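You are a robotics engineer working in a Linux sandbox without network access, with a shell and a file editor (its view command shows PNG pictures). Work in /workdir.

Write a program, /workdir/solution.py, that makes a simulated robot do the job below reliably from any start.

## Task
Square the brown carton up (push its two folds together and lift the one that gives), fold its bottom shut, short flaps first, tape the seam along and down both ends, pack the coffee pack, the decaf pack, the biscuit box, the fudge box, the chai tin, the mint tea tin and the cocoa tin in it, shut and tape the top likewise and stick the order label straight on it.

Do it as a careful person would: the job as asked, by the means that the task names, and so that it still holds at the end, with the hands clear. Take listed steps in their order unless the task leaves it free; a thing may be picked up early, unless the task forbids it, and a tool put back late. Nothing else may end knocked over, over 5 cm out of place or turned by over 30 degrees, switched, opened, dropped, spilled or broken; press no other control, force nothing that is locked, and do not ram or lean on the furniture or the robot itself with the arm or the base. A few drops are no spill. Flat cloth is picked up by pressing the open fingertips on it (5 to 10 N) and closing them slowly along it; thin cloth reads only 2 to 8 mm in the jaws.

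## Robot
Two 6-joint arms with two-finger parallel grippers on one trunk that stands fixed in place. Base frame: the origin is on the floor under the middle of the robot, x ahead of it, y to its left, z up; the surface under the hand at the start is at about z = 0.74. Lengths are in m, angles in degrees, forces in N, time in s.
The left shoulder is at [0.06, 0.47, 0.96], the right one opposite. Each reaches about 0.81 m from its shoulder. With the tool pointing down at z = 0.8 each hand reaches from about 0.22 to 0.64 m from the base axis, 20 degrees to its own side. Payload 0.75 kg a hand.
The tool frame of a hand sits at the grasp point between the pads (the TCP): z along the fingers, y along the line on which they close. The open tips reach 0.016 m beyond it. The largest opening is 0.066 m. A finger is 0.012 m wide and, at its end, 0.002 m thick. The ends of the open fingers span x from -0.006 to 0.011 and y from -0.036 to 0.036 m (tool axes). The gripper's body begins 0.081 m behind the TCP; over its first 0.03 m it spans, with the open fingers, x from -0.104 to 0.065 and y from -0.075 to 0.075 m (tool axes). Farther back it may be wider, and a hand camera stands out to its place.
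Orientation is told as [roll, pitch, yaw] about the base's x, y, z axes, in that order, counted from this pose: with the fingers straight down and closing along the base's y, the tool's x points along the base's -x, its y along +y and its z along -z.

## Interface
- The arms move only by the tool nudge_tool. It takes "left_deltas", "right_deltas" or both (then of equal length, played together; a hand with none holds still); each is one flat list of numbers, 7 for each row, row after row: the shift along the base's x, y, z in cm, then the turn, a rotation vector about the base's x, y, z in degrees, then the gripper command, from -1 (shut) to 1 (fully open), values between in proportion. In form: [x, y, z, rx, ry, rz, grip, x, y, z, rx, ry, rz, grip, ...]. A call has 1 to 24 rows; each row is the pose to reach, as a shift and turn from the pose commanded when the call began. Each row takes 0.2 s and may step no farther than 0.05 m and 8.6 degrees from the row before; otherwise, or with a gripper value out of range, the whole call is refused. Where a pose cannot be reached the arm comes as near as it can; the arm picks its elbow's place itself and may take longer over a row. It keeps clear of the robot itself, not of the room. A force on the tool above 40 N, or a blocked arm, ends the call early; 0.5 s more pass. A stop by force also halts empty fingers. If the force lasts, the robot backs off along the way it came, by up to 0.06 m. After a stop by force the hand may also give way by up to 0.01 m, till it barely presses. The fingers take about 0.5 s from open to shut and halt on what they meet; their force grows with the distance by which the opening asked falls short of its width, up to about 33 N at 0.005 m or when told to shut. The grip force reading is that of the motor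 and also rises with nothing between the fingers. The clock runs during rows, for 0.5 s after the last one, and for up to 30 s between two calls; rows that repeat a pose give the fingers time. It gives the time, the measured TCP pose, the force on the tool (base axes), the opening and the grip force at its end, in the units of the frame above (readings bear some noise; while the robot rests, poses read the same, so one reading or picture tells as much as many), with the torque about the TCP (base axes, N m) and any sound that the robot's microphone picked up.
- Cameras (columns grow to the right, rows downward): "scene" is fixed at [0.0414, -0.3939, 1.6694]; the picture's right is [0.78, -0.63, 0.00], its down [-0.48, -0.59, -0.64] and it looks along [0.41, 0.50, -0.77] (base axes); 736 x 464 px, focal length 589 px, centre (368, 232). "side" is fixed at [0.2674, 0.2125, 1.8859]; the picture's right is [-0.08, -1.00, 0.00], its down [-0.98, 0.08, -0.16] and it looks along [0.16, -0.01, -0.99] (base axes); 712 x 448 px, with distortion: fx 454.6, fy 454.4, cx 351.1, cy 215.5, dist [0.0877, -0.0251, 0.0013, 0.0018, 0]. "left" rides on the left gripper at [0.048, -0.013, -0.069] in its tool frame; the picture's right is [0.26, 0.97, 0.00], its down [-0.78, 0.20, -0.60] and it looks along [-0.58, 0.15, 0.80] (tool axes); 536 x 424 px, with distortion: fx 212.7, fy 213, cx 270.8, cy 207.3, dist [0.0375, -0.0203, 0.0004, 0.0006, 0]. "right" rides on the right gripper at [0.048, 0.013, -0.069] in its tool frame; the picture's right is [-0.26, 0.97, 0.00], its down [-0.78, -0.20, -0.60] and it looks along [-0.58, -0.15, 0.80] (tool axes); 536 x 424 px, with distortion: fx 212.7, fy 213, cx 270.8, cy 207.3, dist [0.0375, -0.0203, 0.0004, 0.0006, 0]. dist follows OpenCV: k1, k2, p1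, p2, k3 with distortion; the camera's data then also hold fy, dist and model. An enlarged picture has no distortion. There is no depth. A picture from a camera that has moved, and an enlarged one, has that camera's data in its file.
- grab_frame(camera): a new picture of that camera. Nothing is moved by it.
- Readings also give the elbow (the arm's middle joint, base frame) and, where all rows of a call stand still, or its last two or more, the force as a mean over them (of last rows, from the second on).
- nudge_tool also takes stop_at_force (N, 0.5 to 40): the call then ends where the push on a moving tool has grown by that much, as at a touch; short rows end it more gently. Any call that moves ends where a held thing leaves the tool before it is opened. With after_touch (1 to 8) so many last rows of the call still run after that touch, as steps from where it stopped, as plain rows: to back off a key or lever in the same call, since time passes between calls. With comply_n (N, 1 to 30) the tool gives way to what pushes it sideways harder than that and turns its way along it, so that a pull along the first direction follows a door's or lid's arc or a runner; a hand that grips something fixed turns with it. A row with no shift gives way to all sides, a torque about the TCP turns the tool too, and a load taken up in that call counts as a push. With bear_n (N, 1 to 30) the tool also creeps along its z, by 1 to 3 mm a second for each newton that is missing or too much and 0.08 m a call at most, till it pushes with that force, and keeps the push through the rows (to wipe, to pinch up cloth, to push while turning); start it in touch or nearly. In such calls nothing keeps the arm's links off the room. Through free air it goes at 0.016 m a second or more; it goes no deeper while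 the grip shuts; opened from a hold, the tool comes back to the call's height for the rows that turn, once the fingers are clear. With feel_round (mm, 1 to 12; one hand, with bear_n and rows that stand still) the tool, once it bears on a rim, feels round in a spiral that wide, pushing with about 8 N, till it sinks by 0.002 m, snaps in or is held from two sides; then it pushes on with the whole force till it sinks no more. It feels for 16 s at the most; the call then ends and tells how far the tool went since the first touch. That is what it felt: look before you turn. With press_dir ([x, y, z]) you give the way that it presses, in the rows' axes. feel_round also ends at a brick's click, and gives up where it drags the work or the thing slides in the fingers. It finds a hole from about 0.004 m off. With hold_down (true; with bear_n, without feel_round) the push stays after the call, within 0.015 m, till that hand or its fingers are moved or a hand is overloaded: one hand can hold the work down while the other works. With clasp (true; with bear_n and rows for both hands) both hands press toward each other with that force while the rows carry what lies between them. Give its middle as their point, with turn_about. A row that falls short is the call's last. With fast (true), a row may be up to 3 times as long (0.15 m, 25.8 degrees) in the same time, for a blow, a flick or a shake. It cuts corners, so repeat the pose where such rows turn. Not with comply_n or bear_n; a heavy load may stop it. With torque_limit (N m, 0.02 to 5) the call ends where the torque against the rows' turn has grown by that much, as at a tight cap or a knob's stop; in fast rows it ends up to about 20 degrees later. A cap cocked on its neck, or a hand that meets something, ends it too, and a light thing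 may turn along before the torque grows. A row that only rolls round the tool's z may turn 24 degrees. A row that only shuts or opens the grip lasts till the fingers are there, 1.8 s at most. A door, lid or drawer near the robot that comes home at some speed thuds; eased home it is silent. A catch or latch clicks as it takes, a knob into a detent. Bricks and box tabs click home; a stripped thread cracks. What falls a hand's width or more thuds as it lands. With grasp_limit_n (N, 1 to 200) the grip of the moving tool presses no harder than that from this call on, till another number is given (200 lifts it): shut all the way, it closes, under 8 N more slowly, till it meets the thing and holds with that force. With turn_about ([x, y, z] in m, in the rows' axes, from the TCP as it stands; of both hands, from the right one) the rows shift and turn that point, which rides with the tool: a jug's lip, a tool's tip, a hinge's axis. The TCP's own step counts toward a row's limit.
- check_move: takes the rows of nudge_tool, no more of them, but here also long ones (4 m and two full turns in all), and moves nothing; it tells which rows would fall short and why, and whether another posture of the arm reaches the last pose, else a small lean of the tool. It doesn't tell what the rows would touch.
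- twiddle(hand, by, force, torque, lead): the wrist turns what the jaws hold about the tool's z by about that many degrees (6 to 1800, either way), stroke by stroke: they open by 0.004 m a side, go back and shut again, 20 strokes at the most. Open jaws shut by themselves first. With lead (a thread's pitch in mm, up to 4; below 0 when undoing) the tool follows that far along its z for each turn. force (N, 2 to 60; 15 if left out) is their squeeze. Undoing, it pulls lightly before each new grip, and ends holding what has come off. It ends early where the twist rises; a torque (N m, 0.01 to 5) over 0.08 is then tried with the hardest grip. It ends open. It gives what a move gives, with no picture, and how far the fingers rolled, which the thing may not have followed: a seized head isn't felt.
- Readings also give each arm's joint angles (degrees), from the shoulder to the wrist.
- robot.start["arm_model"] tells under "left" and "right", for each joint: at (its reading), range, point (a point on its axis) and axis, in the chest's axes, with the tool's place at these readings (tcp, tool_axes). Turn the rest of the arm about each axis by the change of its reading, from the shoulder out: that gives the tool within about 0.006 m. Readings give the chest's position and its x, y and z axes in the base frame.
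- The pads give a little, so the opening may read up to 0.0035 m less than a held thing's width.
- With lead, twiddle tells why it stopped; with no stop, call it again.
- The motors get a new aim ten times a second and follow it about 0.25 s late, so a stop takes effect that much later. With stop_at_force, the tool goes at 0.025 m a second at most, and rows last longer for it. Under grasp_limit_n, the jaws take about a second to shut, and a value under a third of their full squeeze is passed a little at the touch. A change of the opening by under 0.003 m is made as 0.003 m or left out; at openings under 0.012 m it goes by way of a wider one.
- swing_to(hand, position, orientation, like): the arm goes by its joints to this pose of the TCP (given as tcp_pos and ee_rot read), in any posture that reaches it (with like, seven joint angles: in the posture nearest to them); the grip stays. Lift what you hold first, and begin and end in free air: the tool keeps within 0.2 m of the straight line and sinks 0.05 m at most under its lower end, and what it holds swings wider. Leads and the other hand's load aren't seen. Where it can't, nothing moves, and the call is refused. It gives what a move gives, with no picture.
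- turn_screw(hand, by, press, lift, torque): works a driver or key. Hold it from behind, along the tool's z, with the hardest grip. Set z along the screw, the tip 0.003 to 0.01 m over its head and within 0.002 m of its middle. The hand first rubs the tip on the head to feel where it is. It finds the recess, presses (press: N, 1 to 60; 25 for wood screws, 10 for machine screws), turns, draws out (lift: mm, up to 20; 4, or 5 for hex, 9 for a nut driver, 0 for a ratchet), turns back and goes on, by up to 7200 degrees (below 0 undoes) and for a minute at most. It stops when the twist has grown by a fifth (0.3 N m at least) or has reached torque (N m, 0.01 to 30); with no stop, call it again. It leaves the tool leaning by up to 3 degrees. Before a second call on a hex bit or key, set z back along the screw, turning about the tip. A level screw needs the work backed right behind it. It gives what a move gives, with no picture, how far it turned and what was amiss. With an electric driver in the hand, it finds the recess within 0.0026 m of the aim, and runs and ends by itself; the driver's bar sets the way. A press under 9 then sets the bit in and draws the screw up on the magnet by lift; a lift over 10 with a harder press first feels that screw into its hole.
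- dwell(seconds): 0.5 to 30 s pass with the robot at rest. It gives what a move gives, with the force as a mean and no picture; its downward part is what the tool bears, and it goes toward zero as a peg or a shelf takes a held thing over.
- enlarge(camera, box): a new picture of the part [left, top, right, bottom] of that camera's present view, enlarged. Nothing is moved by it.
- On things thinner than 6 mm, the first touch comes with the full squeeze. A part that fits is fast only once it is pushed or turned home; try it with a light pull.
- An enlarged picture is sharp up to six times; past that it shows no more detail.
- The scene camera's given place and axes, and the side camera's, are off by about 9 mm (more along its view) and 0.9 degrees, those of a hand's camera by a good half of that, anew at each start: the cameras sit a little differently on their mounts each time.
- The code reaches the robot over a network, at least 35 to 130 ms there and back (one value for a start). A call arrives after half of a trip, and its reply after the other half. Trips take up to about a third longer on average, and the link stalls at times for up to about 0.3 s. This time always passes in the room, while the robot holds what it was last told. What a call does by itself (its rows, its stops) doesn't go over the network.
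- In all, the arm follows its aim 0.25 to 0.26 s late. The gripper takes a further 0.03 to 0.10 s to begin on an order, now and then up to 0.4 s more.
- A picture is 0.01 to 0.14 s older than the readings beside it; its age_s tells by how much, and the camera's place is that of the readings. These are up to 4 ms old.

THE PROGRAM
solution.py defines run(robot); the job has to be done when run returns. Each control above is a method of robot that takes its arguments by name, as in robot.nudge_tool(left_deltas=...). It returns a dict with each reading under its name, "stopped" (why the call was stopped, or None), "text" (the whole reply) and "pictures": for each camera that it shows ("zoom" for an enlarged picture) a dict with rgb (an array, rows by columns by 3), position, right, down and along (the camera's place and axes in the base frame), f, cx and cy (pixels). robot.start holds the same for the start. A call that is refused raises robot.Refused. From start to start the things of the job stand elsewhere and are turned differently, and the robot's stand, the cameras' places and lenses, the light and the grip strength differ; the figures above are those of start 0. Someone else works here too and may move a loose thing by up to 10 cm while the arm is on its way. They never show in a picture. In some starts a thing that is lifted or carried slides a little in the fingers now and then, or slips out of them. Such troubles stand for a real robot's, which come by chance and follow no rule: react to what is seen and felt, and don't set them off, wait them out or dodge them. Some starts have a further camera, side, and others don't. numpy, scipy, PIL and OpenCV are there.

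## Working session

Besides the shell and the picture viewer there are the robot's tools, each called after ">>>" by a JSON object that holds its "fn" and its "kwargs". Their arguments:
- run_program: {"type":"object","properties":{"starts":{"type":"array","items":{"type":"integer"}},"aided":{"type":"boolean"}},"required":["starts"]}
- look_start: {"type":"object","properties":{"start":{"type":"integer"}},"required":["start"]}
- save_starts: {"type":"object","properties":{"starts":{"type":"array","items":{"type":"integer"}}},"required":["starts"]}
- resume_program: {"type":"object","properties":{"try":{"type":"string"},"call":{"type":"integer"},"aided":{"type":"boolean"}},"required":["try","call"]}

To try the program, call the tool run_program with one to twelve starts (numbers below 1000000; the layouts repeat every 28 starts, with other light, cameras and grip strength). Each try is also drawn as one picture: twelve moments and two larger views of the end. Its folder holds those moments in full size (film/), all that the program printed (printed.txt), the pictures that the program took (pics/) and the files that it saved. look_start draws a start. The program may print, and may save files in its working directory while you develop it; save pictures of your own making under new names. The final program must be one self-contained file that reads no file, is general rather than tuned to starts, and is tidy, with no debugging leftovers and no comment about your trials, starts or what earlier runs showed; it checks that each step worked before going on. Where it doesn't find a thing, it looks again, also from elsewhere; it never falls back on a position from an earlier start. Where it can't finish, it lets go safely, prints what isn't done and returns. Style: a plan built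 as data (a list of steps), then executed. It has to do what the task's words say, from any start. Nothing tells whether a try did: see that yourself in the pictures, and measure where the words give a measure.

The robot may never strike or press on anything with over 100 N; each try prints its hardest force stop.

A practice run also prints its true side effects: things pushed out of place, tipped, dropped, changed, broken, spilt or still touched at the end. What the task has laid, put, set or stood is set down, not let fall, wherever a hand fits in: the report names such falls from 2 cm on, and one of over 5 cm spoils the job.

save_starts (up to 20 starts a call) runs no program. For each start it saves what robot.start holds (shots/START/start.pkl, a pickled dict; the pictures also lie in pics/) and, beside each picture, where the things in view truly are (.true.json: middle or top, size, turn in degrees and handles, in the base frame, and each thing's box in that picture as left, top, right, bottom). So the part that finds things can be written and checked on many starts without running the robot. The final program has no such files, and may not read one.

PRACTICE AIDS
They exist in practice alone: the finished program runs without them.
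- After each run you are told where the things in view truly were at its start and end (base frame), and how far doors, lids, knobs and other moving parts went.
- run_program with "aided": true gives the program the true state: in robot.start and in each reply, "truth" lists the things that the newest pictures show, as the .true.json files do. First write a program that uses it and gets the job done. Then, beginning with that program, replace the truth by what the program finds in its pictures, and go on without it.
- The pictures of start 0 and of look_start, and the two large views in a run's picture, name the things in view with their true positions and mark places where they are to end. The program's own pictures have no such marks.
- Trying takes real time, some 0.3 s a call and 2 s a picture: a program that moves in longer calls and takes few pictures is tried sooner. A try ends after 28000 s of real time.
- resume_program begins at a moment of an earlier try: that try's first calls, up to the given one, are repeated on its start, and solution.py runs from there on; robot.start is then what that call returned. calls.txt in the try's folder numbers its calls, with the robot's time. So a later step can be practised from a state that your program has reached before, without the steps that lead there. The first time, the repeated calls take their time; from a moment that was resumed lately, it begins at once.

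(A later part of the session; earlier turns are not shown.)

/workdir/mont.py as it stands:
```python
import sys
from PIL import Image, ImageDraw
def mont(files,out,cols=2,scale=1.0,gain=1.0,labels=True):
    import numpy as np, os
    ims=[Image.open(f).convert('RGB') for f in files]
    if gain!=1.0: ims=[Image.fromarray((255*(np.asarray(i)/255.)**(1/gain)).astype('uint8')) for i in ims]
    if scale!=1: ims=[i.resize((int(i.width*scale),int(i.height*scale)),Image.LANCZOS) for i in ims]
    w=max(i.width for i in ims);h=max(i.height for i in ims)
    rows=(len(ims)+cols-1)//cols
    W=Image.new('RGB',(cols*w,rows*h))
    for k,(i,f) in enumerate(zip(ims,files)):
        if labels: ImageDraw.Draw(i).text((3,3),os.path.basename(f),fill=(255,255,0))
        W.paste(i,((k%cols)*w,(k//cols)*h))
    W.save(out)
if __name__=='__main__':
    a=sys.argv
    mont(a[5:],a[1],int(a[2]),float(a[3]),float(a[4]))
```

View /workdir/v/a.png

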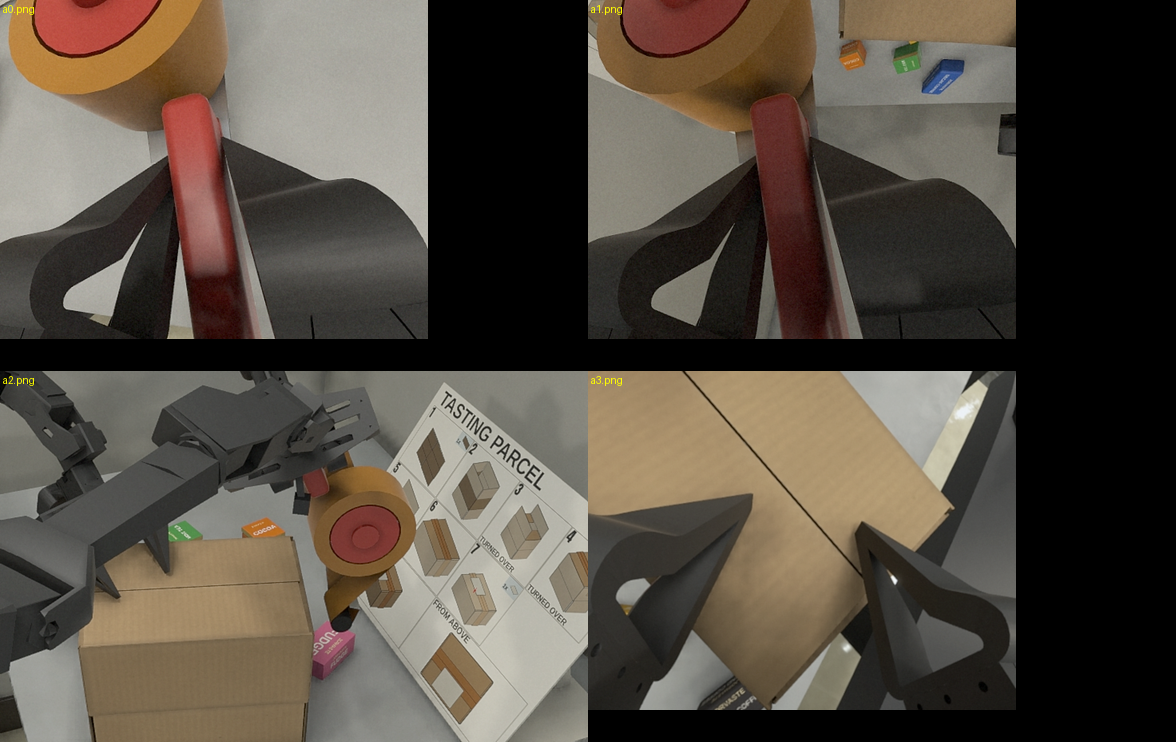

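```bash
cd /workdir; ls; ls src runs | tail -120; cat build.sh show.sh; wc -l src/*.py
```

```text
__pycache__
build.sh
cal
calib1.py
mont.py
pics
runs
shots
show.sh
solution.py
src
start0
states
t1.py
t10.py
t11.py
t12.py
t13.py
t14.py
t15.py
t16.py
t17.py
t18.py
t19.py
t2.py
t20.py
t21.py
t22.py
t3.py
t4.py
t5.py
t6.py
t7.py
t8.py
t9.py
tools.py
truecal.pkl
v
runs:
002_start1
003_start0
004_start0
005_start3
005_start4
006_start4
007_start4
008_start4
009_start4
010_start4
011_start4
012_start4
013_start4
014_start4
015_start4
016_start4
017_start4
018_start4
019_start2
019_start4
020_start4
021_start4
022_start4
023_start4
024_start1
024_start10
024_start4
024_start5
024_start6
024_start8
025_start10
026_start10
027_start10
028_start6
029_start6
030_start6
031_start6
032_start6
033_start6
034_start6
035_start6
036_start6
037_start6
038_start6
039_start6
040_start6
041_start4
042_start4
043_start4
044_start4
045_start4
046_start4
047_start4
048_start4
049_start4
050_start4
051_start4
052_start4
053_start4
054_start4
055_start4
056_start4
057_start4
058_start4
059_start4
060_start4
061_start4
062_start4
063_start4
064_start4
065_start4
066_start4
067_start4
068_start4
069_start4
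070_start4
071_start4
072_start4
073_start4
074_start4
075_start4

src:
calib.py
core.py
dev.py
exp.py
exp_clasp.py
exp_fold.py
exp_gun1.py
exp_old.py
exp_square.py
exp_stand.py
exp_steps.py
exp_straddle.py
exp_tmp.py
rig.py
see.py
#!/bin/bash
# build.sh file... : concatenates src files into solution.py
cd /workdir; for f in "$@"; do cat src/$f.py; echo; echo; done > solution.py; python3 -m py_compile solution.py
#!/bin/bash
# show.sh glob cols scale : log of the last run and a montage
cd /workdir; R=$(ls -d runs/* | sort -t/ -k2 -n | tail -1); echo $R; cat $R/log.txt | cut -c1-330 | tail -${4:-60}; [ -n "$1" ] && python3 mont.py v/a.png ${2:-3} ${3:-0.7} 1.3 $(cd $R; for f in $1.png; do echo $R/$f; done)
echo "last call: $(tail -1 $R/calls.txt | cut -c1-60)"
   83 src/calib.py
  204 src/core.py
  139 src/dev.py
    9 src/exp.py
   23 src/exp_clasp.py
   17 src/exp_fold.py
    9 src/exp_gun1.py
   25 src/exp_old.py
   25 src/exp_square.py
   42 src/exp_stand.py
   93 src/exp_steps.py
   33 src/exp_straddle.py
   77 src/exp_tmp.py
  137 src/rig.py
  298 src/see.py
 1214 total
```

```bash
cd /workdir; cat src/core.py src/rig.py src/dev.py
```

```text
import math
import numpy as np
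import cv2
from scipy.spatial.transform import Rotation
from scipy.spatial import ConvexHull

# ---------------------------------------------------------------- geometry

X, Y, Z = np.eye(3)
DOWN = np.diag([-1.0, 1.0, -1.0])


def vec(*a):
    return np.array(a, float)


def unit(v):
    v = np.asarray(v, float)
    return v / np.linalg.norm(v)


def norm(v):
    return float(np.linalg.norm(v))


def from_turn(v):
    """The rotation of a rotation vector in degrees."""
    return cv2.Rodrigues(np.radians(v))[0]


def rot(axis, deg):
    return from_turn(unit(axis) * deg)


def turn_of(R):
    """The rotation vector of a rotation, in degrees."""
    return np.degrees(Rotation.from_matrix(R).as_rotvec())


def heading(deg):
    return vec(math.cos(math.radians(deg)), math.sin(math.radians(deg)), 0.0)


def wrap(deg, period=360.0):
    return (deg + period / 2) % period - period / 2


class Pose:
    """A rigid transform: a point and three axes (the columns of R)."""

    def __init__(self, p=(0, 0, 0), R=None):
        self.p = np.array(p, float)
        self.R = np.eye(3) if R is None else np.array(R, float)

    def __matmul__(self, other):
        if isinstance(other, Pose):
            return Pose(self.p + self.R @ other.p, self.R @ other.R)
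        return np.asarray(other, float) @ self.R.T + self.p

    def inv(self):
        return Pose(-self.R.T @ self.p, self.R.T)

    def shifted(self, d):
        return Pose(self.p + d, self.R)

    def turned(self, axis, deg, about=None):
        about = self.p if about is None else about
        Q = rot(axis, deg)
        return Pose(about + Q @ (self.p - about), Q @ self.R)

    def toward(self, other, t):
        return Pose(self.p + t * (other.p - self.p), from_turn(t * turn_of(other.R @ self.R.T)) @ self.R)

    def gap(self, other):
        return norm(other.p - self.p), norm(turn_of(other.R @ self.R.T))


def tool_axes(along, closing):
    """Tool axes with the fingers along one direction, closing as near as can be along another."""
    z = unit(along)
    y = unit(closing - z * np.dot(closing, z))
    return np.column_stack([np.cross(y, z), y, z])


# ---------------------------------------------------------------- arms

UPPER_ARM, UPPER_BEND, FOREARM, HAND = 0.3059, 11.31, 0.300, 0.200
JOINT_DRAG = vec(0.13, 0.62, 0.40, 0.28, 0.18, 0.22)  # degrees by which friction holds each joint back
JOINT_STIFFNESS = vec(1.25, 5.5, 4.8, 1.0, 2.1, 0.8)  # N m for each degree
# the corners of the hand's rail, its two cameras and its motor, in tool axes
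HAND_HULL = np.array([[x, y, z] for x in (-0.02, 0.02) for y in (-0.075, -0.04, 0.04, 0.075) for z in (-0.081, -0.111)]
                     + [[0.065, y, z] for y in (-0.025, 0.025) for z in (-0.06, -0.095)]
                     + [[x, y, z] for x in (-0.104, -0.065) for y in (-0.025, 0.025) for z in (-0.095, -0.145)]
                     + [[x, y, z] for x in (-0.035, 0.035) for y in (-0.035, 0.035) for z in (-0.14, -0.19, -0.235)])
# balls (x, y, z, radius) that cover one finger, counted from its pad, and the rest of the hand, in tool axes
FINGER_BALLS = np.array([[0.0025, 0.001, 0.011, 0.006], [0.002, 0.006, -0.012, 0.010], [0, 0.011, -0.036, 0.014], [0, 0.015, -0.06, 0.019]])
HAND_BALLS = np.array([[0, y, -0.098, 0.026] for y in (-0.055, -0.02, 0.02, 0.055)]
                      + [[0.045, 0, -0.078, 0.028], [-0.082, 0, -0.12, 0.035], [-0.045, 0, -0.11, 0.02],
                         [0, 0, -0.14, 0.042], [0, 0, -0.19, 0.045], [0, 0, -0.22, 0.048]])
BEAM_FRONT, BEAM_TOP = 0.16, 0.85  # the beam that carries the arms
JOINT_RANGE = np.array([[-175, 175], [-104, 70], [2, 178], [-175, 175], [-105, 126], [-175, 175]], float)


class Arm:
    """One arm: its kinematics, its last reading and the pose that it is told to hold."""

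    def __init__(self, name, start):
        self.name = name
        self.side = 1.0 if name == "left" else -1.0
        self.shoulder = np.array(start["arm_model"][name]["point"][1]) + start["chest position"]
        self.offsets, self.lens = np.zeros(6), Pose()
        self.read(start)
        self.aim, self.sent = self.pose, self.told
        self.sag, self.sense, self.load = np.zeros(6), np.zeros(6), np.zeros(3)
        self.grip = 1.0 if self.opening > 0.06 else -1.0
        self.carry()

    def carry(self, balls=np.zeros((0, 4)), weight=0.0, centre=np.zeros(3), contact=np.zeros(3)):
        """Notes what the hand holds: its shape, its weight and centre, and the point that it pushes with, in tool axes."""
        self.carried, self.weight, self.centre, self.contact = balls, weight, centre, contact

    def read(self, reply):
        get = lambda key: reply[self.name + "_" + key]
        self.told = Pose(get("tcp_pos"), Rotation.from_euler("xyz", get("ee_rot"), degrees=True).as_matrix() @ DOWN)
        self.joints = np.delete(np.array(get("joint angles"), float), 2)
        self.pose = self.correction(self.joints) @ self.told
        self.force = np.array(get("force"), float)
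        self.torque = np.array(get("ft_torque"), float)
        self.opening = get("opening")

    def correction(self, q):
        """What the joints' offsets do to the tool's pose in this posture."""
        return self.chain(q + self.offsets)[2] @ self.chain(q)[2].inv()

    def posture(self, pose, near):
        """The joint readings, nearest to the given ones, at which the tool truly has this pose."""
        q = min(self.postures(pose)[0], key=lambda q: np.abs(wrap(q - near)).sum())
        return q - self.offsets

    def give(self, q, force):
        """By how much the joints give way when the tool pushes with a force and bears what it carries."""
        if not (force.any() or self.weight):
            return np.zeros(6)
        work = lambda tool: (tool @ self.contact) @ force + (tool @ self.centre)[2] * self.weight
        at = work(self.chain(q)[2])
        return vec(*[work(self.chain(q + step)[2]) - at for step in np.degrees(1e-4) * np.eye(6)]) / 1e-4 / JOINT_STIFFNESS

    def order(self, pose, force, before):
        """The pose to command, so that the tool truly gets to this one and pushes there with a force, and its posture."""
        q = self.posture(pose, before)
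        self.sense = np.clip(self.sense + wrap(q - before) / 0.1, -1, 1)
        lead = self.chain(q + JOINT_DRAG * self.sense + self.give(q, force))[2] @ self.chain(q + self.offsets)[2].inv()
        order = lead @ pose
        return Pose(order.p + self.sag[:3], from_turn(self.sag[3:]) @ order.R), q

    def learn_sag(self):
        """Takes what a free move fell short by as the arm's sag."""
        miss = np.r_[self.aim.p - self.pose.p, turn_of(self.aim.R @ self.pose.R.T)]
        most = vec(0.012, 0.012, 0.03, 6, 6, 6)
        self.sag = np.clip(self.sag + 0.8 * miss, -most, most)

    def slack(self, pose):
        """How many degrees (or thrice as many millimetres) the arm has to spare at this pose; below 0 it can't take it."""
        (q, _), span = self.postures(pose)
        hull = pose @ HAND_HULL
        beam = np.maximum(hull[:, 0] - BEAM_FRONT, hull[:, 2] - BEAM_TOP).min()
        return min((q - JOINT_RANGE[:, 0]).min(), (JOINT_RANGE[:, 1] - q).min(), q[4] - 8,
                   (UPPER_ARM + FOREARM - 0.008 - span) / 0.003, beam / 0.003)

    def chain(self, q):
        """The elbow, the wrist and the tool pose at these joint angles."""
        base = rot(Z, -self.side * q[0])
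        elbow = self.shoulder + base @ rot(Y, q[1] + UPPER_BEND) @ Z * UPPER_ARM
        fore = base @ rot(Y, q[1] + q[2])
        wrist = elbow + fore @ Z * FOREARM
        R = fore @ rot(Z, -self.side * q[3]) @ rot(Y, q[4]) @ rot(Z, -self.side * q[5])
        return elbow, wrist, Pose(wrist + R @ Z * HAND, R)

    def balls(self, q, opening):
        """Balls that cover the arm at these joint angles, and what it carries."""
        elbow, wrist, tool = self.chain(q)
        finger = FINGER_BALLS + vec(0, opening / 2, 0, 0)
        hand = np.vstack([finger, finger * vec(1, -1, 1, 1), HAND_BALLS, self.carried])
        share = np.linspace(0.2, 1, 5)[:, None]
        links = np.vstack([self.shoulder + share * (elbow - self.shoulder), wrist + share * (elbow - wrist)])
        return np.vstack([tool @ hand[:, :3], links]), np.r_[hand[:, 3], np.full(len(links), 0.045)]

    def postures(self, pose):
        """The two sets of joint angles (elbow up) that give a tool pose, and how far the wrist is stretched out."""
        w = pose.p - pose.R[:, 2] * HAND - self.shoulder
        span = norm(w)
        d = min(max(span, 0.05), UPPER_ARM + FOREARM - 1e-6)
        yaw = math.degrees(math.atan2(w[1], w[0]))
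        lean = math.degrees(math.atan2(math.hypot(w[0], w[1]), w[2]))
        inner = math.degrees(math.acos((UPPER_ARM ** 2 + d * d - FOREARM ** 2) / (2 * UPPER_ARM * d)))
        bend = math.degrees(math.acos((d * d - UPPER_ARM ** 2 - FOREARM ** 2) / (2 * UPPER_ARM * FOREARM)))
        q1, q2 = lean - inner - UPPER_BEND, bend + UPPER_BEND
        M = (rot(Z, yaw) @ rot(Y, q1 + q2)).T @ pose.R
        b = math.degrees(math.acos(min(1.0, max(-1.0, M[2, 2]))))
        a = math.degrees(math.atan2(M[1, 2], M[0, 2]))
        c = math.degrees(math.atan2(M[2, 1], -M[2, 0]))
        s = -self.side
        return [vec(s * yaw, q1, q2, wrap(s * a), b, wrap(s * c)),
                vec(s * yaw, q1, q2, wrap(s * a + 180), -b, wrap(s * c + 180))], span
# ---------------------------------------------------------------- moving

ROW_TIME, MOST_ROWS = 0.2, 24
JOINT_SWEEP = vec(1, 1, 1, 0.6, 0.6, 0.55)  # how much each joint moves the hand, by comparison
EASY_RANGE = np.array([[-90, 110], [-60, 62], [25, 160], [-165, 165], [15, 118], [-168, 168]], float)


class Failed(Exception):
    """A step can't be done."""


class Rig:
    """Moves the two arms along paths of absolute poses."""

    def __init__(self, robot):
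        self.robot = robot
        self.left, self.right = Arm("left", robot.start), Arm("right", robot.start)
        self.arms = [self.left, self.right]
        self.reply = robot.start
        self.obstacles = list

    def take(self, reply):
        self.reply = reply
        for arm in self.arms:
            arm.read(reply)
        stopped = reply.get("stopped") or ("out of reach" if "out of reach" in reply["text"] else None)
        if stopped:
            for arm in self.arms:
                arm.aim, arm.sent, arm.sense, arm.load = arm.pose, arm.told, np.zeros(6), np.zeros(3)
        return stopped

    def play(self, rows, touching=(), **options):
        """Plays {arm: [(pose, grip, force), ...]}; gives the reason if it was stopped."""
        count = max(len(r) for r in rows.values())
        calls = -(-count // MOST_ROWS)
        size = -(-count // calls)
        for first in range(0, count, size):
            args = dict(options)
            for arm, own in rows.items():
                own = (own + [own[-1]] * count)[first:min(first + size, count)]
                numbers, q = [], arm.posture(arm.aim if arm in touching else arm.pose, arm.joints)
                for pose, grip, force in own:
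                    order, q = arm.order(pose, force, q)
                    numbers += [*(100 * (order.p - arm.sent.p)), *turn_of(order.R @ arm.sent.R.T), grip]
                args[arm.name + "_deltas"] = [float(v) for v in numbers]
                arm.aim, arm.sent, arm.grip, arm.load = pose, order, grip, force
            stopped = self.take(self.robot.nudge_tool(**args))
            if stopped:
                return stopped
        for arm in rows:
            if arm not in touching:
                arm.learn_sag()
        return None

    def follow(self, paths, speed=0.2, spin=40.0, grips=None, loads=None, hold=0, **options):
        """Moves arms in step through {arm: [pose, ...]}, at so many m/s and degrees/s at most.

        `loads` gives the force with which an arm is to push, for all of its poses or for each; the others let up.
        """
        rows = {arm: [] for arm in paths}
        legs = max(len(p) for p in paths.values())
        filled = lambda first, rest: [first] + list(rest) + [rest[-1]] * (legs - len(rest))
        way = {arm: filled(arm.aim, p) for arm, p in paths.items()}
        load = {arm: filled(arm.load, np.atleast_2d((loads or {}).get(arm, np.zeros(3)))) for arm in paths}
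        for k in range(legs):
            gaps = np.array([[*way[arm][k].gap(way[arm][k + 1]), norm(load[arm][k + 1] - load[arm][k])] for arm in paths])
            n = max(1, math.ceil((gaps / vec(speed, spin, 15.0)).max() / ROW_TIME - 1e-6))
            for arm in paths:
                grip = (grips or {}).get(arm, arm.grip)
                rows[arm] += [(way[arm][k].toward(way[arm][k + 1], t), grip, (1 - t) * load[arm][k] + t * load[arm][k + 1])
                              for t in np.arange(1, n + 1) / n]
        for r in rows.values():
            r += [r[-1]] * hold
        return self.play(rows, **options)

    def move(self, arm, *poses, grip=None, load=None, **options):
        return self.follow({arm: poses}, grips={} if grip is None else {arm: grip}, loads={} if load is None else {arm: load}, **options)

    def push(self, arm, *poses, speed=0.05, **options):
        """A move in touch with something."""
        return self.move(arm, *poses, speed=speed, touching=[arm], **options)

    def settle(self, *arms, within=0.0015):
        """Trims free arms onto their aims."""
        for _ in range(3):
            off = [arm for arm in arms if norm(arm.aim.p - arm.pose.p) > within]
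            if not off or self.follow({arm: [arm.aim] for arm in off}):
                break

    def clearance(self, arm, opening):
        """A function that gives the free room round an arm at some joint angles."""
        other = self.arms[arm is self.left]
        others, radii = other.balls(other.joints + other.offsets, other.opening)
        blocks = self.obstacles()
        at, axes, half = (np.array(part) for part in zip(*[(pose.p, pose.R, np.array(size) / 2) for pose, size in blocks]))

        def room(q):
            points, own = arm.balls(q, opening)
            beyond = np.abs((points - at[:, None]) @ axes) - half[:, None]
            apart = np.linalg.norm(np.maximum(beyond, 0), axis=2) + np.minimum(beyond.max(2), 0)
            between = np.linalg.norm(points - others[:, None], axis=2) - radii[:, None] - 0.01
            return (np.vstack([apart, between]) - own).min()
        return room

    def route(self, arm, pose, opening, margin=0.025):
        """Poses along a free way to a pose, straight in the joint angles but for a detour or two; nothing if there is none."""
        room = self.clearance(arm, opening)
        first, last = arm.posture(arm.aim, arm.joints) + arm.offsets, arm.postures(pose)[0][0]
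        ends = [(q, room(q) - 0.002) for q in (first, last)]
        steps = lambda a, b, size: np.linspace(a, b, 1 + math.ceil(np.abs((b - a) * JOINT_SWEEP).max() / size + 1e-6))[1:]
        needed = lambda q: min(margin, *[spare + 0.0008 * max(0, np.abs((q - end) * JOINT_SWEEP).max() - 3) for end, spare in ends])
        free = lambda a, b: all(room(q) > needed(q) for size in (12, 2.5) for q in steps(a, b, size))
        length = lambda way: np.linalg.norm(np.diff(way, axis=0) * JOINT_SWEEP, axis=1).sum()
        dice = np.random.default_rng(0)
        detour = lambda t, spread: np.clip(first + t * (last - first) + dice.normal(0, spread, 6) * vec(1, 1, 1, 1.3, 1.3, 2), *EASY_RANGE.T)
        ways = [[first, last]] + sorted(([first, detour(dice.random(), dice.uniform(5, 30)), last] for _ in range(300)), key=length)
        ways += sorted(([first, detour(0.1, 20), detour(0.9, 20), last] for _ in range(600)), key=length)
        for way in ways:
            if all(room(q) > margin for q in way[1:-1]) and all(free(a, b) for a, b in zip(way, way[1:])):
                return [arm.chain(q)[2] for a, b in zip(way, way[1:]) for q in steps(a, b, 4)][:-1] + [pose]
        return None

    def travel(self, arm, pose, *further, grip=None, **options):
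        """Takes an arm clear of everything to a pose, and straight on through further ones."""
        way = self.route(arm, pose, max(arm.opening, 0.033 * (1 + (-1 if grip is None else grip))))
        if way is None:
            raise Failed("the %s hand has no free way" % arm.name)
        return self.move(arm, *way, *further, grip=grip, **options)

    def look(self, camera):
        self.shot = self.robot.grab_frame(camera=camera)
        arm = next((arm for arm in self.arms if arm.name == camera), None)
        view = View(self.shot["pictures"][camera], arm)
        if hasattr(arm, "grey"):
            view.balance(arm.grey)
            view.clear = arm.clear
        return view
import time, json, pickle
from PIL import Image
np.set_printoptions(precision=4, suppress=True, linewidth=200)
def ints(v): return '(' + ','.join(str(int(round(x))) for x in v) + ')'
def st(rig, tag='', who='lr'):
    s = '%s t=%.1f' % (tag, rig.reply.get('time', -1))
    for a in rig.arms:
        if a.name[0] in who: s += ' | %s s%s p%s e%s r%.1f F%s o%.1f' % (a.name[0], ints(1000*a.sag[:3]), ints(1000*a.pose.p), ints(1000*(a.pose.p - a.aim.p)), a.pose.gap(a.aim)[1], ints(a.force), 1000*a.opening)
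    print(s)
def truth(rig):
    return {t['name']: t for t in (rig.shot.get('truth') or [])}
def snap(rig, cam, name, box=None):
    r = rig.robot.enlarge(camera=cam, box=[int(b) for b in box]) if box is not None else rig.robot.grab_frame(camera=cam)
    rig.shot = r
    p = r['pictures']['zoom' if box is not None else cam]
    Image.fromarray(p['rgb']).save(name + '.png')
    pickle.dump(dict(pic=p, truth=r.get('truth'), arms={a.name: (a.pose.p, a.pose.R, a.joints, a.opening) for a in rig.arms}), open(name + '.pkl', 'wb'))
    return View(p)
def zoom(rig, cam, name, at, size):
    v = View(rig.robot.start['pictures'][cam]) if cam in rig.robot.start.get('pictures', {}) else getattr(rig, '_v' + cam, None)
    if v is None:
        v = rig.look(cam); setattr(rig, '_v' + cam, v)
    c = v.project(at)[0]; h = size / 2 * v.K[0, 0] / norm(v.pose.p - at)
    H, W = v.rgb.shape[:2]
    return snap(rig, cam, name, [max(0, c[0] - h * 1.5), max(0, c[1] - h), min(W, c[0] + h * 1.5), min(H, c[1] + h)])
import builtins
_log = open('log.txt', 'w')
def print(*a, **k):
    builtins.print(*a, **k, file=_log); _log.flush()
def cal4(rig):
    rig.left.offsets=vec(-1.2,0.1,-0.2,2.6,1.3,-3.0); rig.right.offsets=vec(1.1,0.2,-0.2,-2.6,-0.8,4.6)
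    for a in rig.arms: a.read(rig.reply); a.aim=a.pose
def parts(rig, cam=None):
    if cam: rig.look(cam)
    T=truth(rig); c=T.get('brown carton')
    f=lambda t:'%s y%d t%d'%(ints(1000*np.array(t['centre'])),t['yaw'],t['tilt'])
    print('    box', f(c) if c else None, ' '.join(sorted('%s=%d'%(k.replace('brown carton ','').replace(' bottom flap','B').replace(' top flap','T').replace(' wall','W'),round(t['now'])) for k,t in T.items() if 'now' in t)), *['gun '+f(t) for k,t in T.items() if 'gun' in k])
class Quit(Exception): pass
def run(robot):
    try: experiment(robot)
    except Quit: pass
_take = Rig.take
def _take2(self, reply):
    extra = [l for l in reply['text'].split('\n') if not l.startswith(('time:', 'left_', 'right_', 'chest')) and 'joints allow' not in l and 'stops so far' not in l]
    if extra: print('  >> t=%.1f' % reply.get('time', -1), ' / '.join(extra)[:200])
    r=_take(self, reply)
    if r and not getattr(self,'lax',False):
        st(self,'STOP'); snap(self,'scene','a9'); ang(self,None); raise Quit()
    return r
Rig.take = _take2
def ang(rig, cam='right'):
    if cam: rig.look(cam)
    T=truth(rig); c=T.get('brown carton')
    print('    box', c and (c['centre'], c['yaw'], c['tilt']), ' '.join(sorted('%s=%.1f'%(k.replace('brown carton ','').replace(' bottom flap','B').replace(' top flap','T').replace(' wall','W'),t['now']) for k,t in T.items() if 'now' in t)))
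def hz(rig, cam, name, at, half):
    v=rig.look(cam); c=v.project(at)[0]
    return snap(rig,cam,name,[max(0,c[0]-half*1.25),max(0,c[1]-half),min(536,c[0]+half*1.25),min(424,c[1]+half)])
def tip(p, d, closing):
    d = unit(d); return Pose(np.array(p) - 0.016 * d, tool_axes(d, closing))
def lean(tilt, toward):
    """finger direction: tilted from straight down toward a heading"""
    return heading(toward)*math.sin(math.radians(tilt))-Z*math.cos(math.radians(tilt))
def finger(p, d, closing, off):
    R=tool_axes(d, closing); return Pose(np.array(p)-R@vec(0.0025,off,0.016),R)
def frame(rig):
    t=truth(rig)['brown carton']; return Pose(vec(t['centre'][0],t['centre'][1],0.74),rot(Z,t['yaw']+90))
def cal(rig):
    import glob
    key=np.array(rig.robot.start['pictures']['scene']['position']) if 'scene' in rig.robot.start.get('pictures',{}) and 'START' not in globals() else None
    for f in glob.glob('/workdir/cal/*.pkl'):
        d=pickle.load(open(f,'rb'))
        if (f.endswith('/%d.pkl'%START) if key is None else norm(key-d['key'])<1e-6):
            for a in rig.arms:
                c=d[a.name]; a.offsets,a.lens,a.grey,a.clear,a.tips=c['offsets'],Pose(c['lp'],from_turn(c['lr'])),c['grey'],c['clear'],c['tips']
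                a.read(rig.reply); a.aim=a.pose
            return
    raise Exception('no cal')
_read = Arm.read; READS=[]
def _read2(self, reply):
    _read(self, reply)
    if hasattr(self,'sent'):
        READS.append((self.name,self.joints,self.told.p,self.told.R,self.sent.p,self.sent.R,self.force,self.torque,reply.get('stopped'))); pickle.dump(READS,open('reads.pkl','wb'))
Arm.read=_read2
def boxframe(rig, cam=None, show=True):
    """true box frame: x long (left wall +), y (back wall +), z bottom->top"""
    from scipy.optimize import least_squares
    if cam: rig.look(cam)
    T={k.replace('brown carton ',''):t for k,t in truth(rig).items() if 'pivot' in t}
    phi=[t['now'] if k!='back wall' else 180-t['now'] for k,t in T.items() if 'wall' in k]
    def model(phi):
        c,s=math.cos(math.radians(phi)),math.sin(math.radians(phi)); u=vec(-c,s,0); n=vec(s,c,0); m={}
        for e,sg in (('bottom',-1),('top',1)):
            m['front %s flap'%e]=(-0.085*u+vec(0,-0.00175,0.051*sg),-sg*X); m['back %s flap'%e]=(0.085*u+vec(0,0.00175,0.051*sg),sg*X)
            m['right %s flap'%e]=(-0.12*X-0.00175*n+0.047*sg*Z,sg*u); m['left %s flap'%e]=(0.12*X+0.00175*n+0.047*sg*Z,-sg*u)
        m['right wall']=(-0.12*X-0.085*u,-Z); m['back wall']=(-0.12*X+0.085*u,-Z); m['left wall']=(0.12*X+0.085*u,-Z)
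        return m
    def res(x):
        P=Pose(x[:3],from_turn(x[3:6])); m=model(x[6])
        return np.concatenate([np.r_[P@m[k][0]-t['pivot'],0.05*(P.R@m[k][1]-t['axis'])] for k,t in T.items()]+[[(x[6]-p)*0.01 for p in phi],[(x[6]-90)*1e-5]])
    if not T: print('    no box'); return None
    best=min((least_squares(res,np.r_[0.45,0,0.85,r,90]) for r in ([70,70,70],[0,0,0],[170,0,0],[0,170,0],[0,0,170],[120,120,0])),key=lambda r:r.cost)
    x=best.x; B=Pose(x[:3],from_turn(x[3:6])); rig.phi=x[6]
    if show: print('    B%s hd%.1f up%s phi%.1f res%.1f'%(ints(1000*B.p),math.degrees(math.atan2(B.R[1,0],B.R[0,0])),ints(100*B.R[:,2]),x[6],1000*np.abs(best.fun).max()),' '.join(sorted('%s=%d'%(k.replace(' bottom flap','B').replace(' top flap','T'),round(t['now'])) for k,t in T.items() if 'flap' in k)))
    return B
def jp(arm, poses, q=None):
    q=arm.postures(poses[0])[0][0] if q is None else q; Q=[]
    for p in poses: q=arm.posture(p,q); Q.append(q)
    Q=np.array(Q); print('  jp',arm.name,ints(Q[0]),ints(Q[-1]),'min',ints(Q.min(0)),'max',ints(Q.max(0)),'slack %.0f'%min(arm.slack(p) for p in poses))
FIXED=[(Pose(vec(0.5,0,0.64)),(1.2,2.4,0.2)),(Pose(vec(0,0,0.7)),(0.30,1.2,0.28)),(Pose(vec(0.86,0.1,0.85)),(0.2,0.7,0.25))]
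def world(rig):
    """obstacles from the truth; rig.box = (pose,size) of the carton"""
    if not hasattr(rig,'known'): rig.known={}
    for k,t in truth(rig).items():
        if 'size' in t and 'centre' in t and 'carton' not in k: rig.known[k]=(Pose(t['centre'],rot(Z,t['yaw'])),t['size'])
    rig.obstacles=lambda: FIXED+list(rig.known.values())+([rig.box] if getattr(rig,'box',None) else [])
def back(pose,d): return pose.shifted(-d*pose.R[:,2])
import os
_play=Rig.play
def _play2(self,*a,**k):
    r=_play(self,*a,**k)
    d={x.name:dict(q=x.joints,aim=(x.aim.p,x.aim.R),sent=(x.sent.p,x.sent.R),sag=x.sag,sense=x.sense,load=x.load,grip=x.grip,carried=(x.carried,x.weight,x.centre,x.contact)) for x in self.arms}
    d['keep']=KEEP
    pickle.dump(d,open('/workdir/states/%s_%07.1f.pkl'%(os.getpid(),self.reply['time']),'wb'))
    return r
Rig.play=_play2; KEEP={}
def restore(rig):
    import glob
    t=rig.robot.start['time']; best=None
    for f in sorted(glob.glob('/workdir/states/*.pkl'),key=os.path.getmtime):
        if -0.2<t-float(f.split('_')[-1][:-4])<12:
            d=pickle.load(open(f,'rb')); e=sum(np.abs(d[a.name]['q']-a.joints).sum() for a in rig.arms)+0.02*(t-float(f.split('_')[-1][:-4]))
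            if best is None or e<=best[0]: best=(e,d)
    if best is None or best[0]>1.5: print('no state',best and best[0]); return
    for a in rig.arms:
        s=best[1][a.name]; a.aim,a.sent,a.sag,a.sense,a.load,a.grip,c=Pose(*s['aim']),Pose(*s['sent']),s['sag'],s['sense'],s['load'],s['grip'],s['carried']
        if isinstance(c,tuple): a.carry(*c)
    KEEP.update(best[1]['keep'])
def begin(robot):
    rig=Rig(robot); cal(rig); restore(rig); rig.look('scene'); world(rig); return rig,rig.left,rig.right
```

```bash
cd /workdir; cat src/exp_steps.py src/exp.py
```

```text
def topframe(B,near=90):
    h=math.degrees(math.atan2(B.R[1,0],B.R[0,0])); h=near+wrap(h-near,180)
    return Pose(B.p+0.051*Z,rot(Z,h))
def pinch_long(P,out=0,skew=30):
    d=vec(math.sin(math.radians(skew)),0,math.cos(math.radians(skew)))
    return P@Pose(vec(-0.025,0.08675,-0.051-0.086+0.012)-out*d,tool_axes(d,-Y))
def on_flap(T,hinge,outward,th,r,along=0,out=0.0035):
    c,n=math.cos(math.radians(th)),math.sin(math.radians(th))
    normal=outward*c+Z*n
    return T@(hinge+r*(Z*c-outward*n)+out*normal+along*np.cross(outward,Z)), T.R@normal
def stand_up(rig):
    L,R=rig.arms
    B=boxframe(rig,'scene'); rig.box=(B,(0.25,0.18,0.275))
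    E=Pose(vec(0.39,-0.05,0.877),np.column_stack([Y,X,-Z]))
    def P(t):
        P=B.toward(E,t); P.p[2]=TABLE+np.abs(P.R[2])@vec(0.1235,0.0885,0.137)+0.025; return P
    rig.travel(R,pinch_long(B,0.07),pinch_long(B,0.04),grip=0.3); rig.settle(R)
    rig.move(R,pinch_long(B),speed=0.08); rig.push(R,R.aim,grip=-1,hold=3); st(rig,'pinched','r')
    path=[pinch_long(P(u)) for u in np.arange(0,17)/16]; jp(R,path)
    rig.push(R,*path,speed=0.12,spin=30); st(rig,'up','r'); boxframe(rig,'scene')
    rig.push(R,pinch_long(E)); st(rig,'down','r')
    rig.push(R,R.aim,grip=0.3,hold=2); rig.move(R,back(R.aim,0.07)); B=boxframe(rig,'scene')
    return B
def short_flaps(rig,B,most=150,hold=8,N=7):
    L,R=rig.arms; T=topframe(B)
    def hand(a,th,out=0.0035):
        s=a.side; p,n=on_flap(T,vec(s*0.12175,-0.042,-0.004),s*X,th,0.055,0,out)
        d=T.R@vec(-s*math.tan(math.radians(45*(1-th/150))),-math.tan(math.radians(25)),-1)
        return finger(p,d,T.R@X,0),n
    for a in rig.arms:
        print(np.round(hand(a,90)[0].R[:,0],2)); jp(a,[hand(a,t)[0] for t in range(0,most+1,10)])
    for a in (R,L): rig.travel(a,hand(a,0,0.035)[0],hand(a,0,0.012)[0],grip=-1)
    rig.settle(L,R)
    def fold(ths,N=N,**o): rig.follow({a:[hand(a,t)[0] for t in ths] for a in rig.arms},loads={a:[-N*min(1,t/30)*hand(a,t)[1] for t in ths] for a in rig.arms},speed=0.08,touching=rig.arms,**o); st(rig,str(ths[-1])); boxframe(rig,'scene')
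    fold([0,10,20,30,40]); fold([50,60,70,80,90]); fold([100,110,120]); fold([130,140,most]); zoom(rig,'scene','a2',B.p+0.03*Z,0.5)
    rig.take(rig.robot.dwell(seconds=hold)); st(rig,'held')
    fold([135,120,105],3); fold([90,75],0)
    rig.follow({a:[a.aim.shifted(0.14*Z+a.side*0.05*Y)] for a in rig.arms})
def yaw_box(rig,B,to,at):
    L,R=rig.arms
    T=topframe(B); h=math.degrees(math.atan2(T.R[1,0],T.R[0,0]))
    E=T.turned(Z,to-h); E.p=vec(*at,T.p[2])
    path=[T.toward(E,t).shifted(0.02*Z) for t in np.linspace(0,1,6)]
    grasp=lambda P,out,g: P@Pose(vec(0,0.08675,0.074+out),tool_axes(-Z,Y*g))
    g=max((1,-1),key=lambda g: min(R.slack(grasp(P,0,g)) for P in path))
    rig.travel(R,grasp(T,0.07,g),grasp(T,0.04,g),grip=0.3); rig.settle(R)
    rig.move(R,grasp(T,0,g),speed=0.08); rig.push(R,R.aim,grip=-1,hold=3); st(rig,'pinched','r')
    rig.push(R,*[grasp(P,0,g) for P in path+[E]],speed=0.1,spin=40); st(rig,'turned','r')
    rig.push(R,R.aim,grip=0.3,hold=2); rig.move(R,back(R.aim,0.07)); B=boxframe(rig,'scene'); rig.box=(B,(0.25,0.18,0.275))
    return B
def hd(P): return math.degrees(math.atan2(P.R[1,0],P.R[0,0]))
def long_flaps(rig,B,N=7,x0=-0.06):
    L,R=rig.arms
    T=topframe(B,0); h=hd(T)
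    def hand(a,th,out=0.0035):
        s=a.side; p,n=on_flap(T,vec(x0+(0.033 if s>0 else 0.01),s*0.08675,0),s*Y,th,np.interp(th,[0,45],[0.076,0.064]),0,out)
        if s>0: return finger(p,lean(45,h-90),-heading(h),-0.033),n
        return finger(p,lean(52,h+90),-heading(h),0),n
    for a in rig.arms: print(np.round(hand(a,0)[0].R[:,0],2)); jp(a,[hand(a,t)[0] for t in range(0,91,10)])
    for a,g in ((R,-1),(L,1)): rig.travel(a,hand(a,0,0.035)[0],hand(a,0,0.012)[0],grip=g)
    rig.settle(L,R)
    ths=range(0,91,10)
    rig.follow({a:[hand(a,t)[0] for t in ths] for a in rig.arms},loads={a:[-N*min(1,0.2+t/20)*hand(a,t)[1] for t in ths] for a in rig.arms},speed=0.06,touching=rig.arms); st(rig,'folded'); boxframe(rig,'scene')
    P=L.aim; pivot=P@vec(0.0025,-0.033,0.016)
    way=[P.turned(T.R[:,1],7,pivot).turned(Z,t,pivot) for t in (0,13,26,38)]+[P.turned(Z,38,pivot)]; jp(L,way)
    rig.push(L,*way,load=[-N*Z]*4+[-2.2*N*Z],spin=25); st(rig,'pivoted'); B=boxframe(rig,'scene'); zoom(rig,'scene','a0',B.p+0.03*Z,0.4)
    rig.move(R,R.aim.shifted(0.015*Z),back(R.aim,0.12).shifted(0.03*Z)); st(rig,'let go'); return boxframe(rig,'scene')
def find_gun(rig):
    L,R=rig.arms; gun=tape_gun(); views=[]
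    for p in (vec(0.46,-0.5,0.93),vec(0.52,-0.42,0.9)):
        rig.travel(R,Pose(p,rot(Y,-15)@DOWN),grip=1); views.append(rig.look('right'))
    place,fit=search(views,gun,((0.35,-0.6),(0.6,-0.25))); gun.stand(*place); n=refine(views,gun); print('gun',gun.place,fit,n)
    G=gun.pose.shifted(0.029*Z); KEEP['G']=(G.p,G.R); return G
ROLLER=vec(0.1415,-0.0505,0)
def gun_grip(lam=45,u=-0.052,out=0):
    d=vec(math.sin(math.radians(lam)),0,-math.cos(math.radians(lam)))
    return Pose(vec(u,-0.017,0)-out*d,tool_axes(d,Y*SG))
def gun_at(T,x,z,pitch):
    """gun pose with the roller's centre at (x,0,z) in the top frame"""
    Rm=rot(Y,pitch)@rot(X,90)
    return T@Pose(vec(x,0,z)-Rm@ROLLER,Rm)
SG=-1
GUN_BALLS=np.array([[u,-0.017,0,0.02] for u in (-0.14,-0.11,-0.08)]+[[0.036,0.0085,0,0.06],[0.095,-0.025,0,0.035],[0.138,-0.044,0,0.032]])
def take_gun(rig,G,W=3.5):
    L,R=rig.arms; g=gun_grip()
    rig.travel(R,(G@g).shifted(0.05*Z),grip=0.6); rig.settle(R); rig.move(R,G@g,speed=0.08); st(rig,'at gun','r')
    rig.push(R,R.aim,grip=-1,hold=4); st(rig,'gripped','r'); gun(rig,'right')
    R.carry(np.column_stack([g.inv()@GUN_BALLS[:,:3],GUN_BALLS[:,3]]),W,g.inv()@vec(0.025,-0.005,0),g.inv()@ROLLER)
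    rig.push(R,R.aim.shifted(0.08*Z),speed=0.1); st(rig,'lifted','r'); gun(rig,'right')
def gun(rig,cam=None):
    if cam: rig.look(cam)
    t=truth(rig).get('red tape gun'); P=rig.right.pose@gun_grip().inv()
    if t: print('      gun',ints(1000*np.array(t['centre'])),t['yaw'],t.get('tilt'),'model',ints(1000*P.p),ints(Rotation.from_matrix(P.R).as_euler('xyz',degrees=True)))
START=4
def experiment(robot):
    rig,L,R=begin(robot)
    B=boxframe(rig,'scene'); rig.box=(B.shifted(-0.043*Z),(0.25,0.18,0.19)); T=topframe(B,0).shifted(0.0035*Z); KEEP['T']=(T.p,T.R)
    rig.known['red tape gun']=(Pose(vec(0.414,-0.526,0.769),rot(Z,10)),(0.307,0.125,0.05))
    G=Pose(vec(0.414,-0.526,0.769),rot(Z,10)); take_gun(rig,G); rig.known.pop('red tape gun'); snap(rig,'right','a0'); print(truth(rig).get('red tape gun'))
    g=gun_grip(); at=lambda x,z,p: gun_at(T,x,z,p)@g
    rig.travel(R,at(0.16,0.05,68),speed=0.15,spin=30); st(rig,'over','r'); rig.move(R,at(0.16,-0.045,68),speed=0.08); rig.settle(R); st(rig,'behind','r'); gun(rig,'scene')
    snap(rig,'right','a1'); zoom(rig,'scene','a2',T@vec(0.1,0,0.03),0.4); snap(rig,'left','a3')
```

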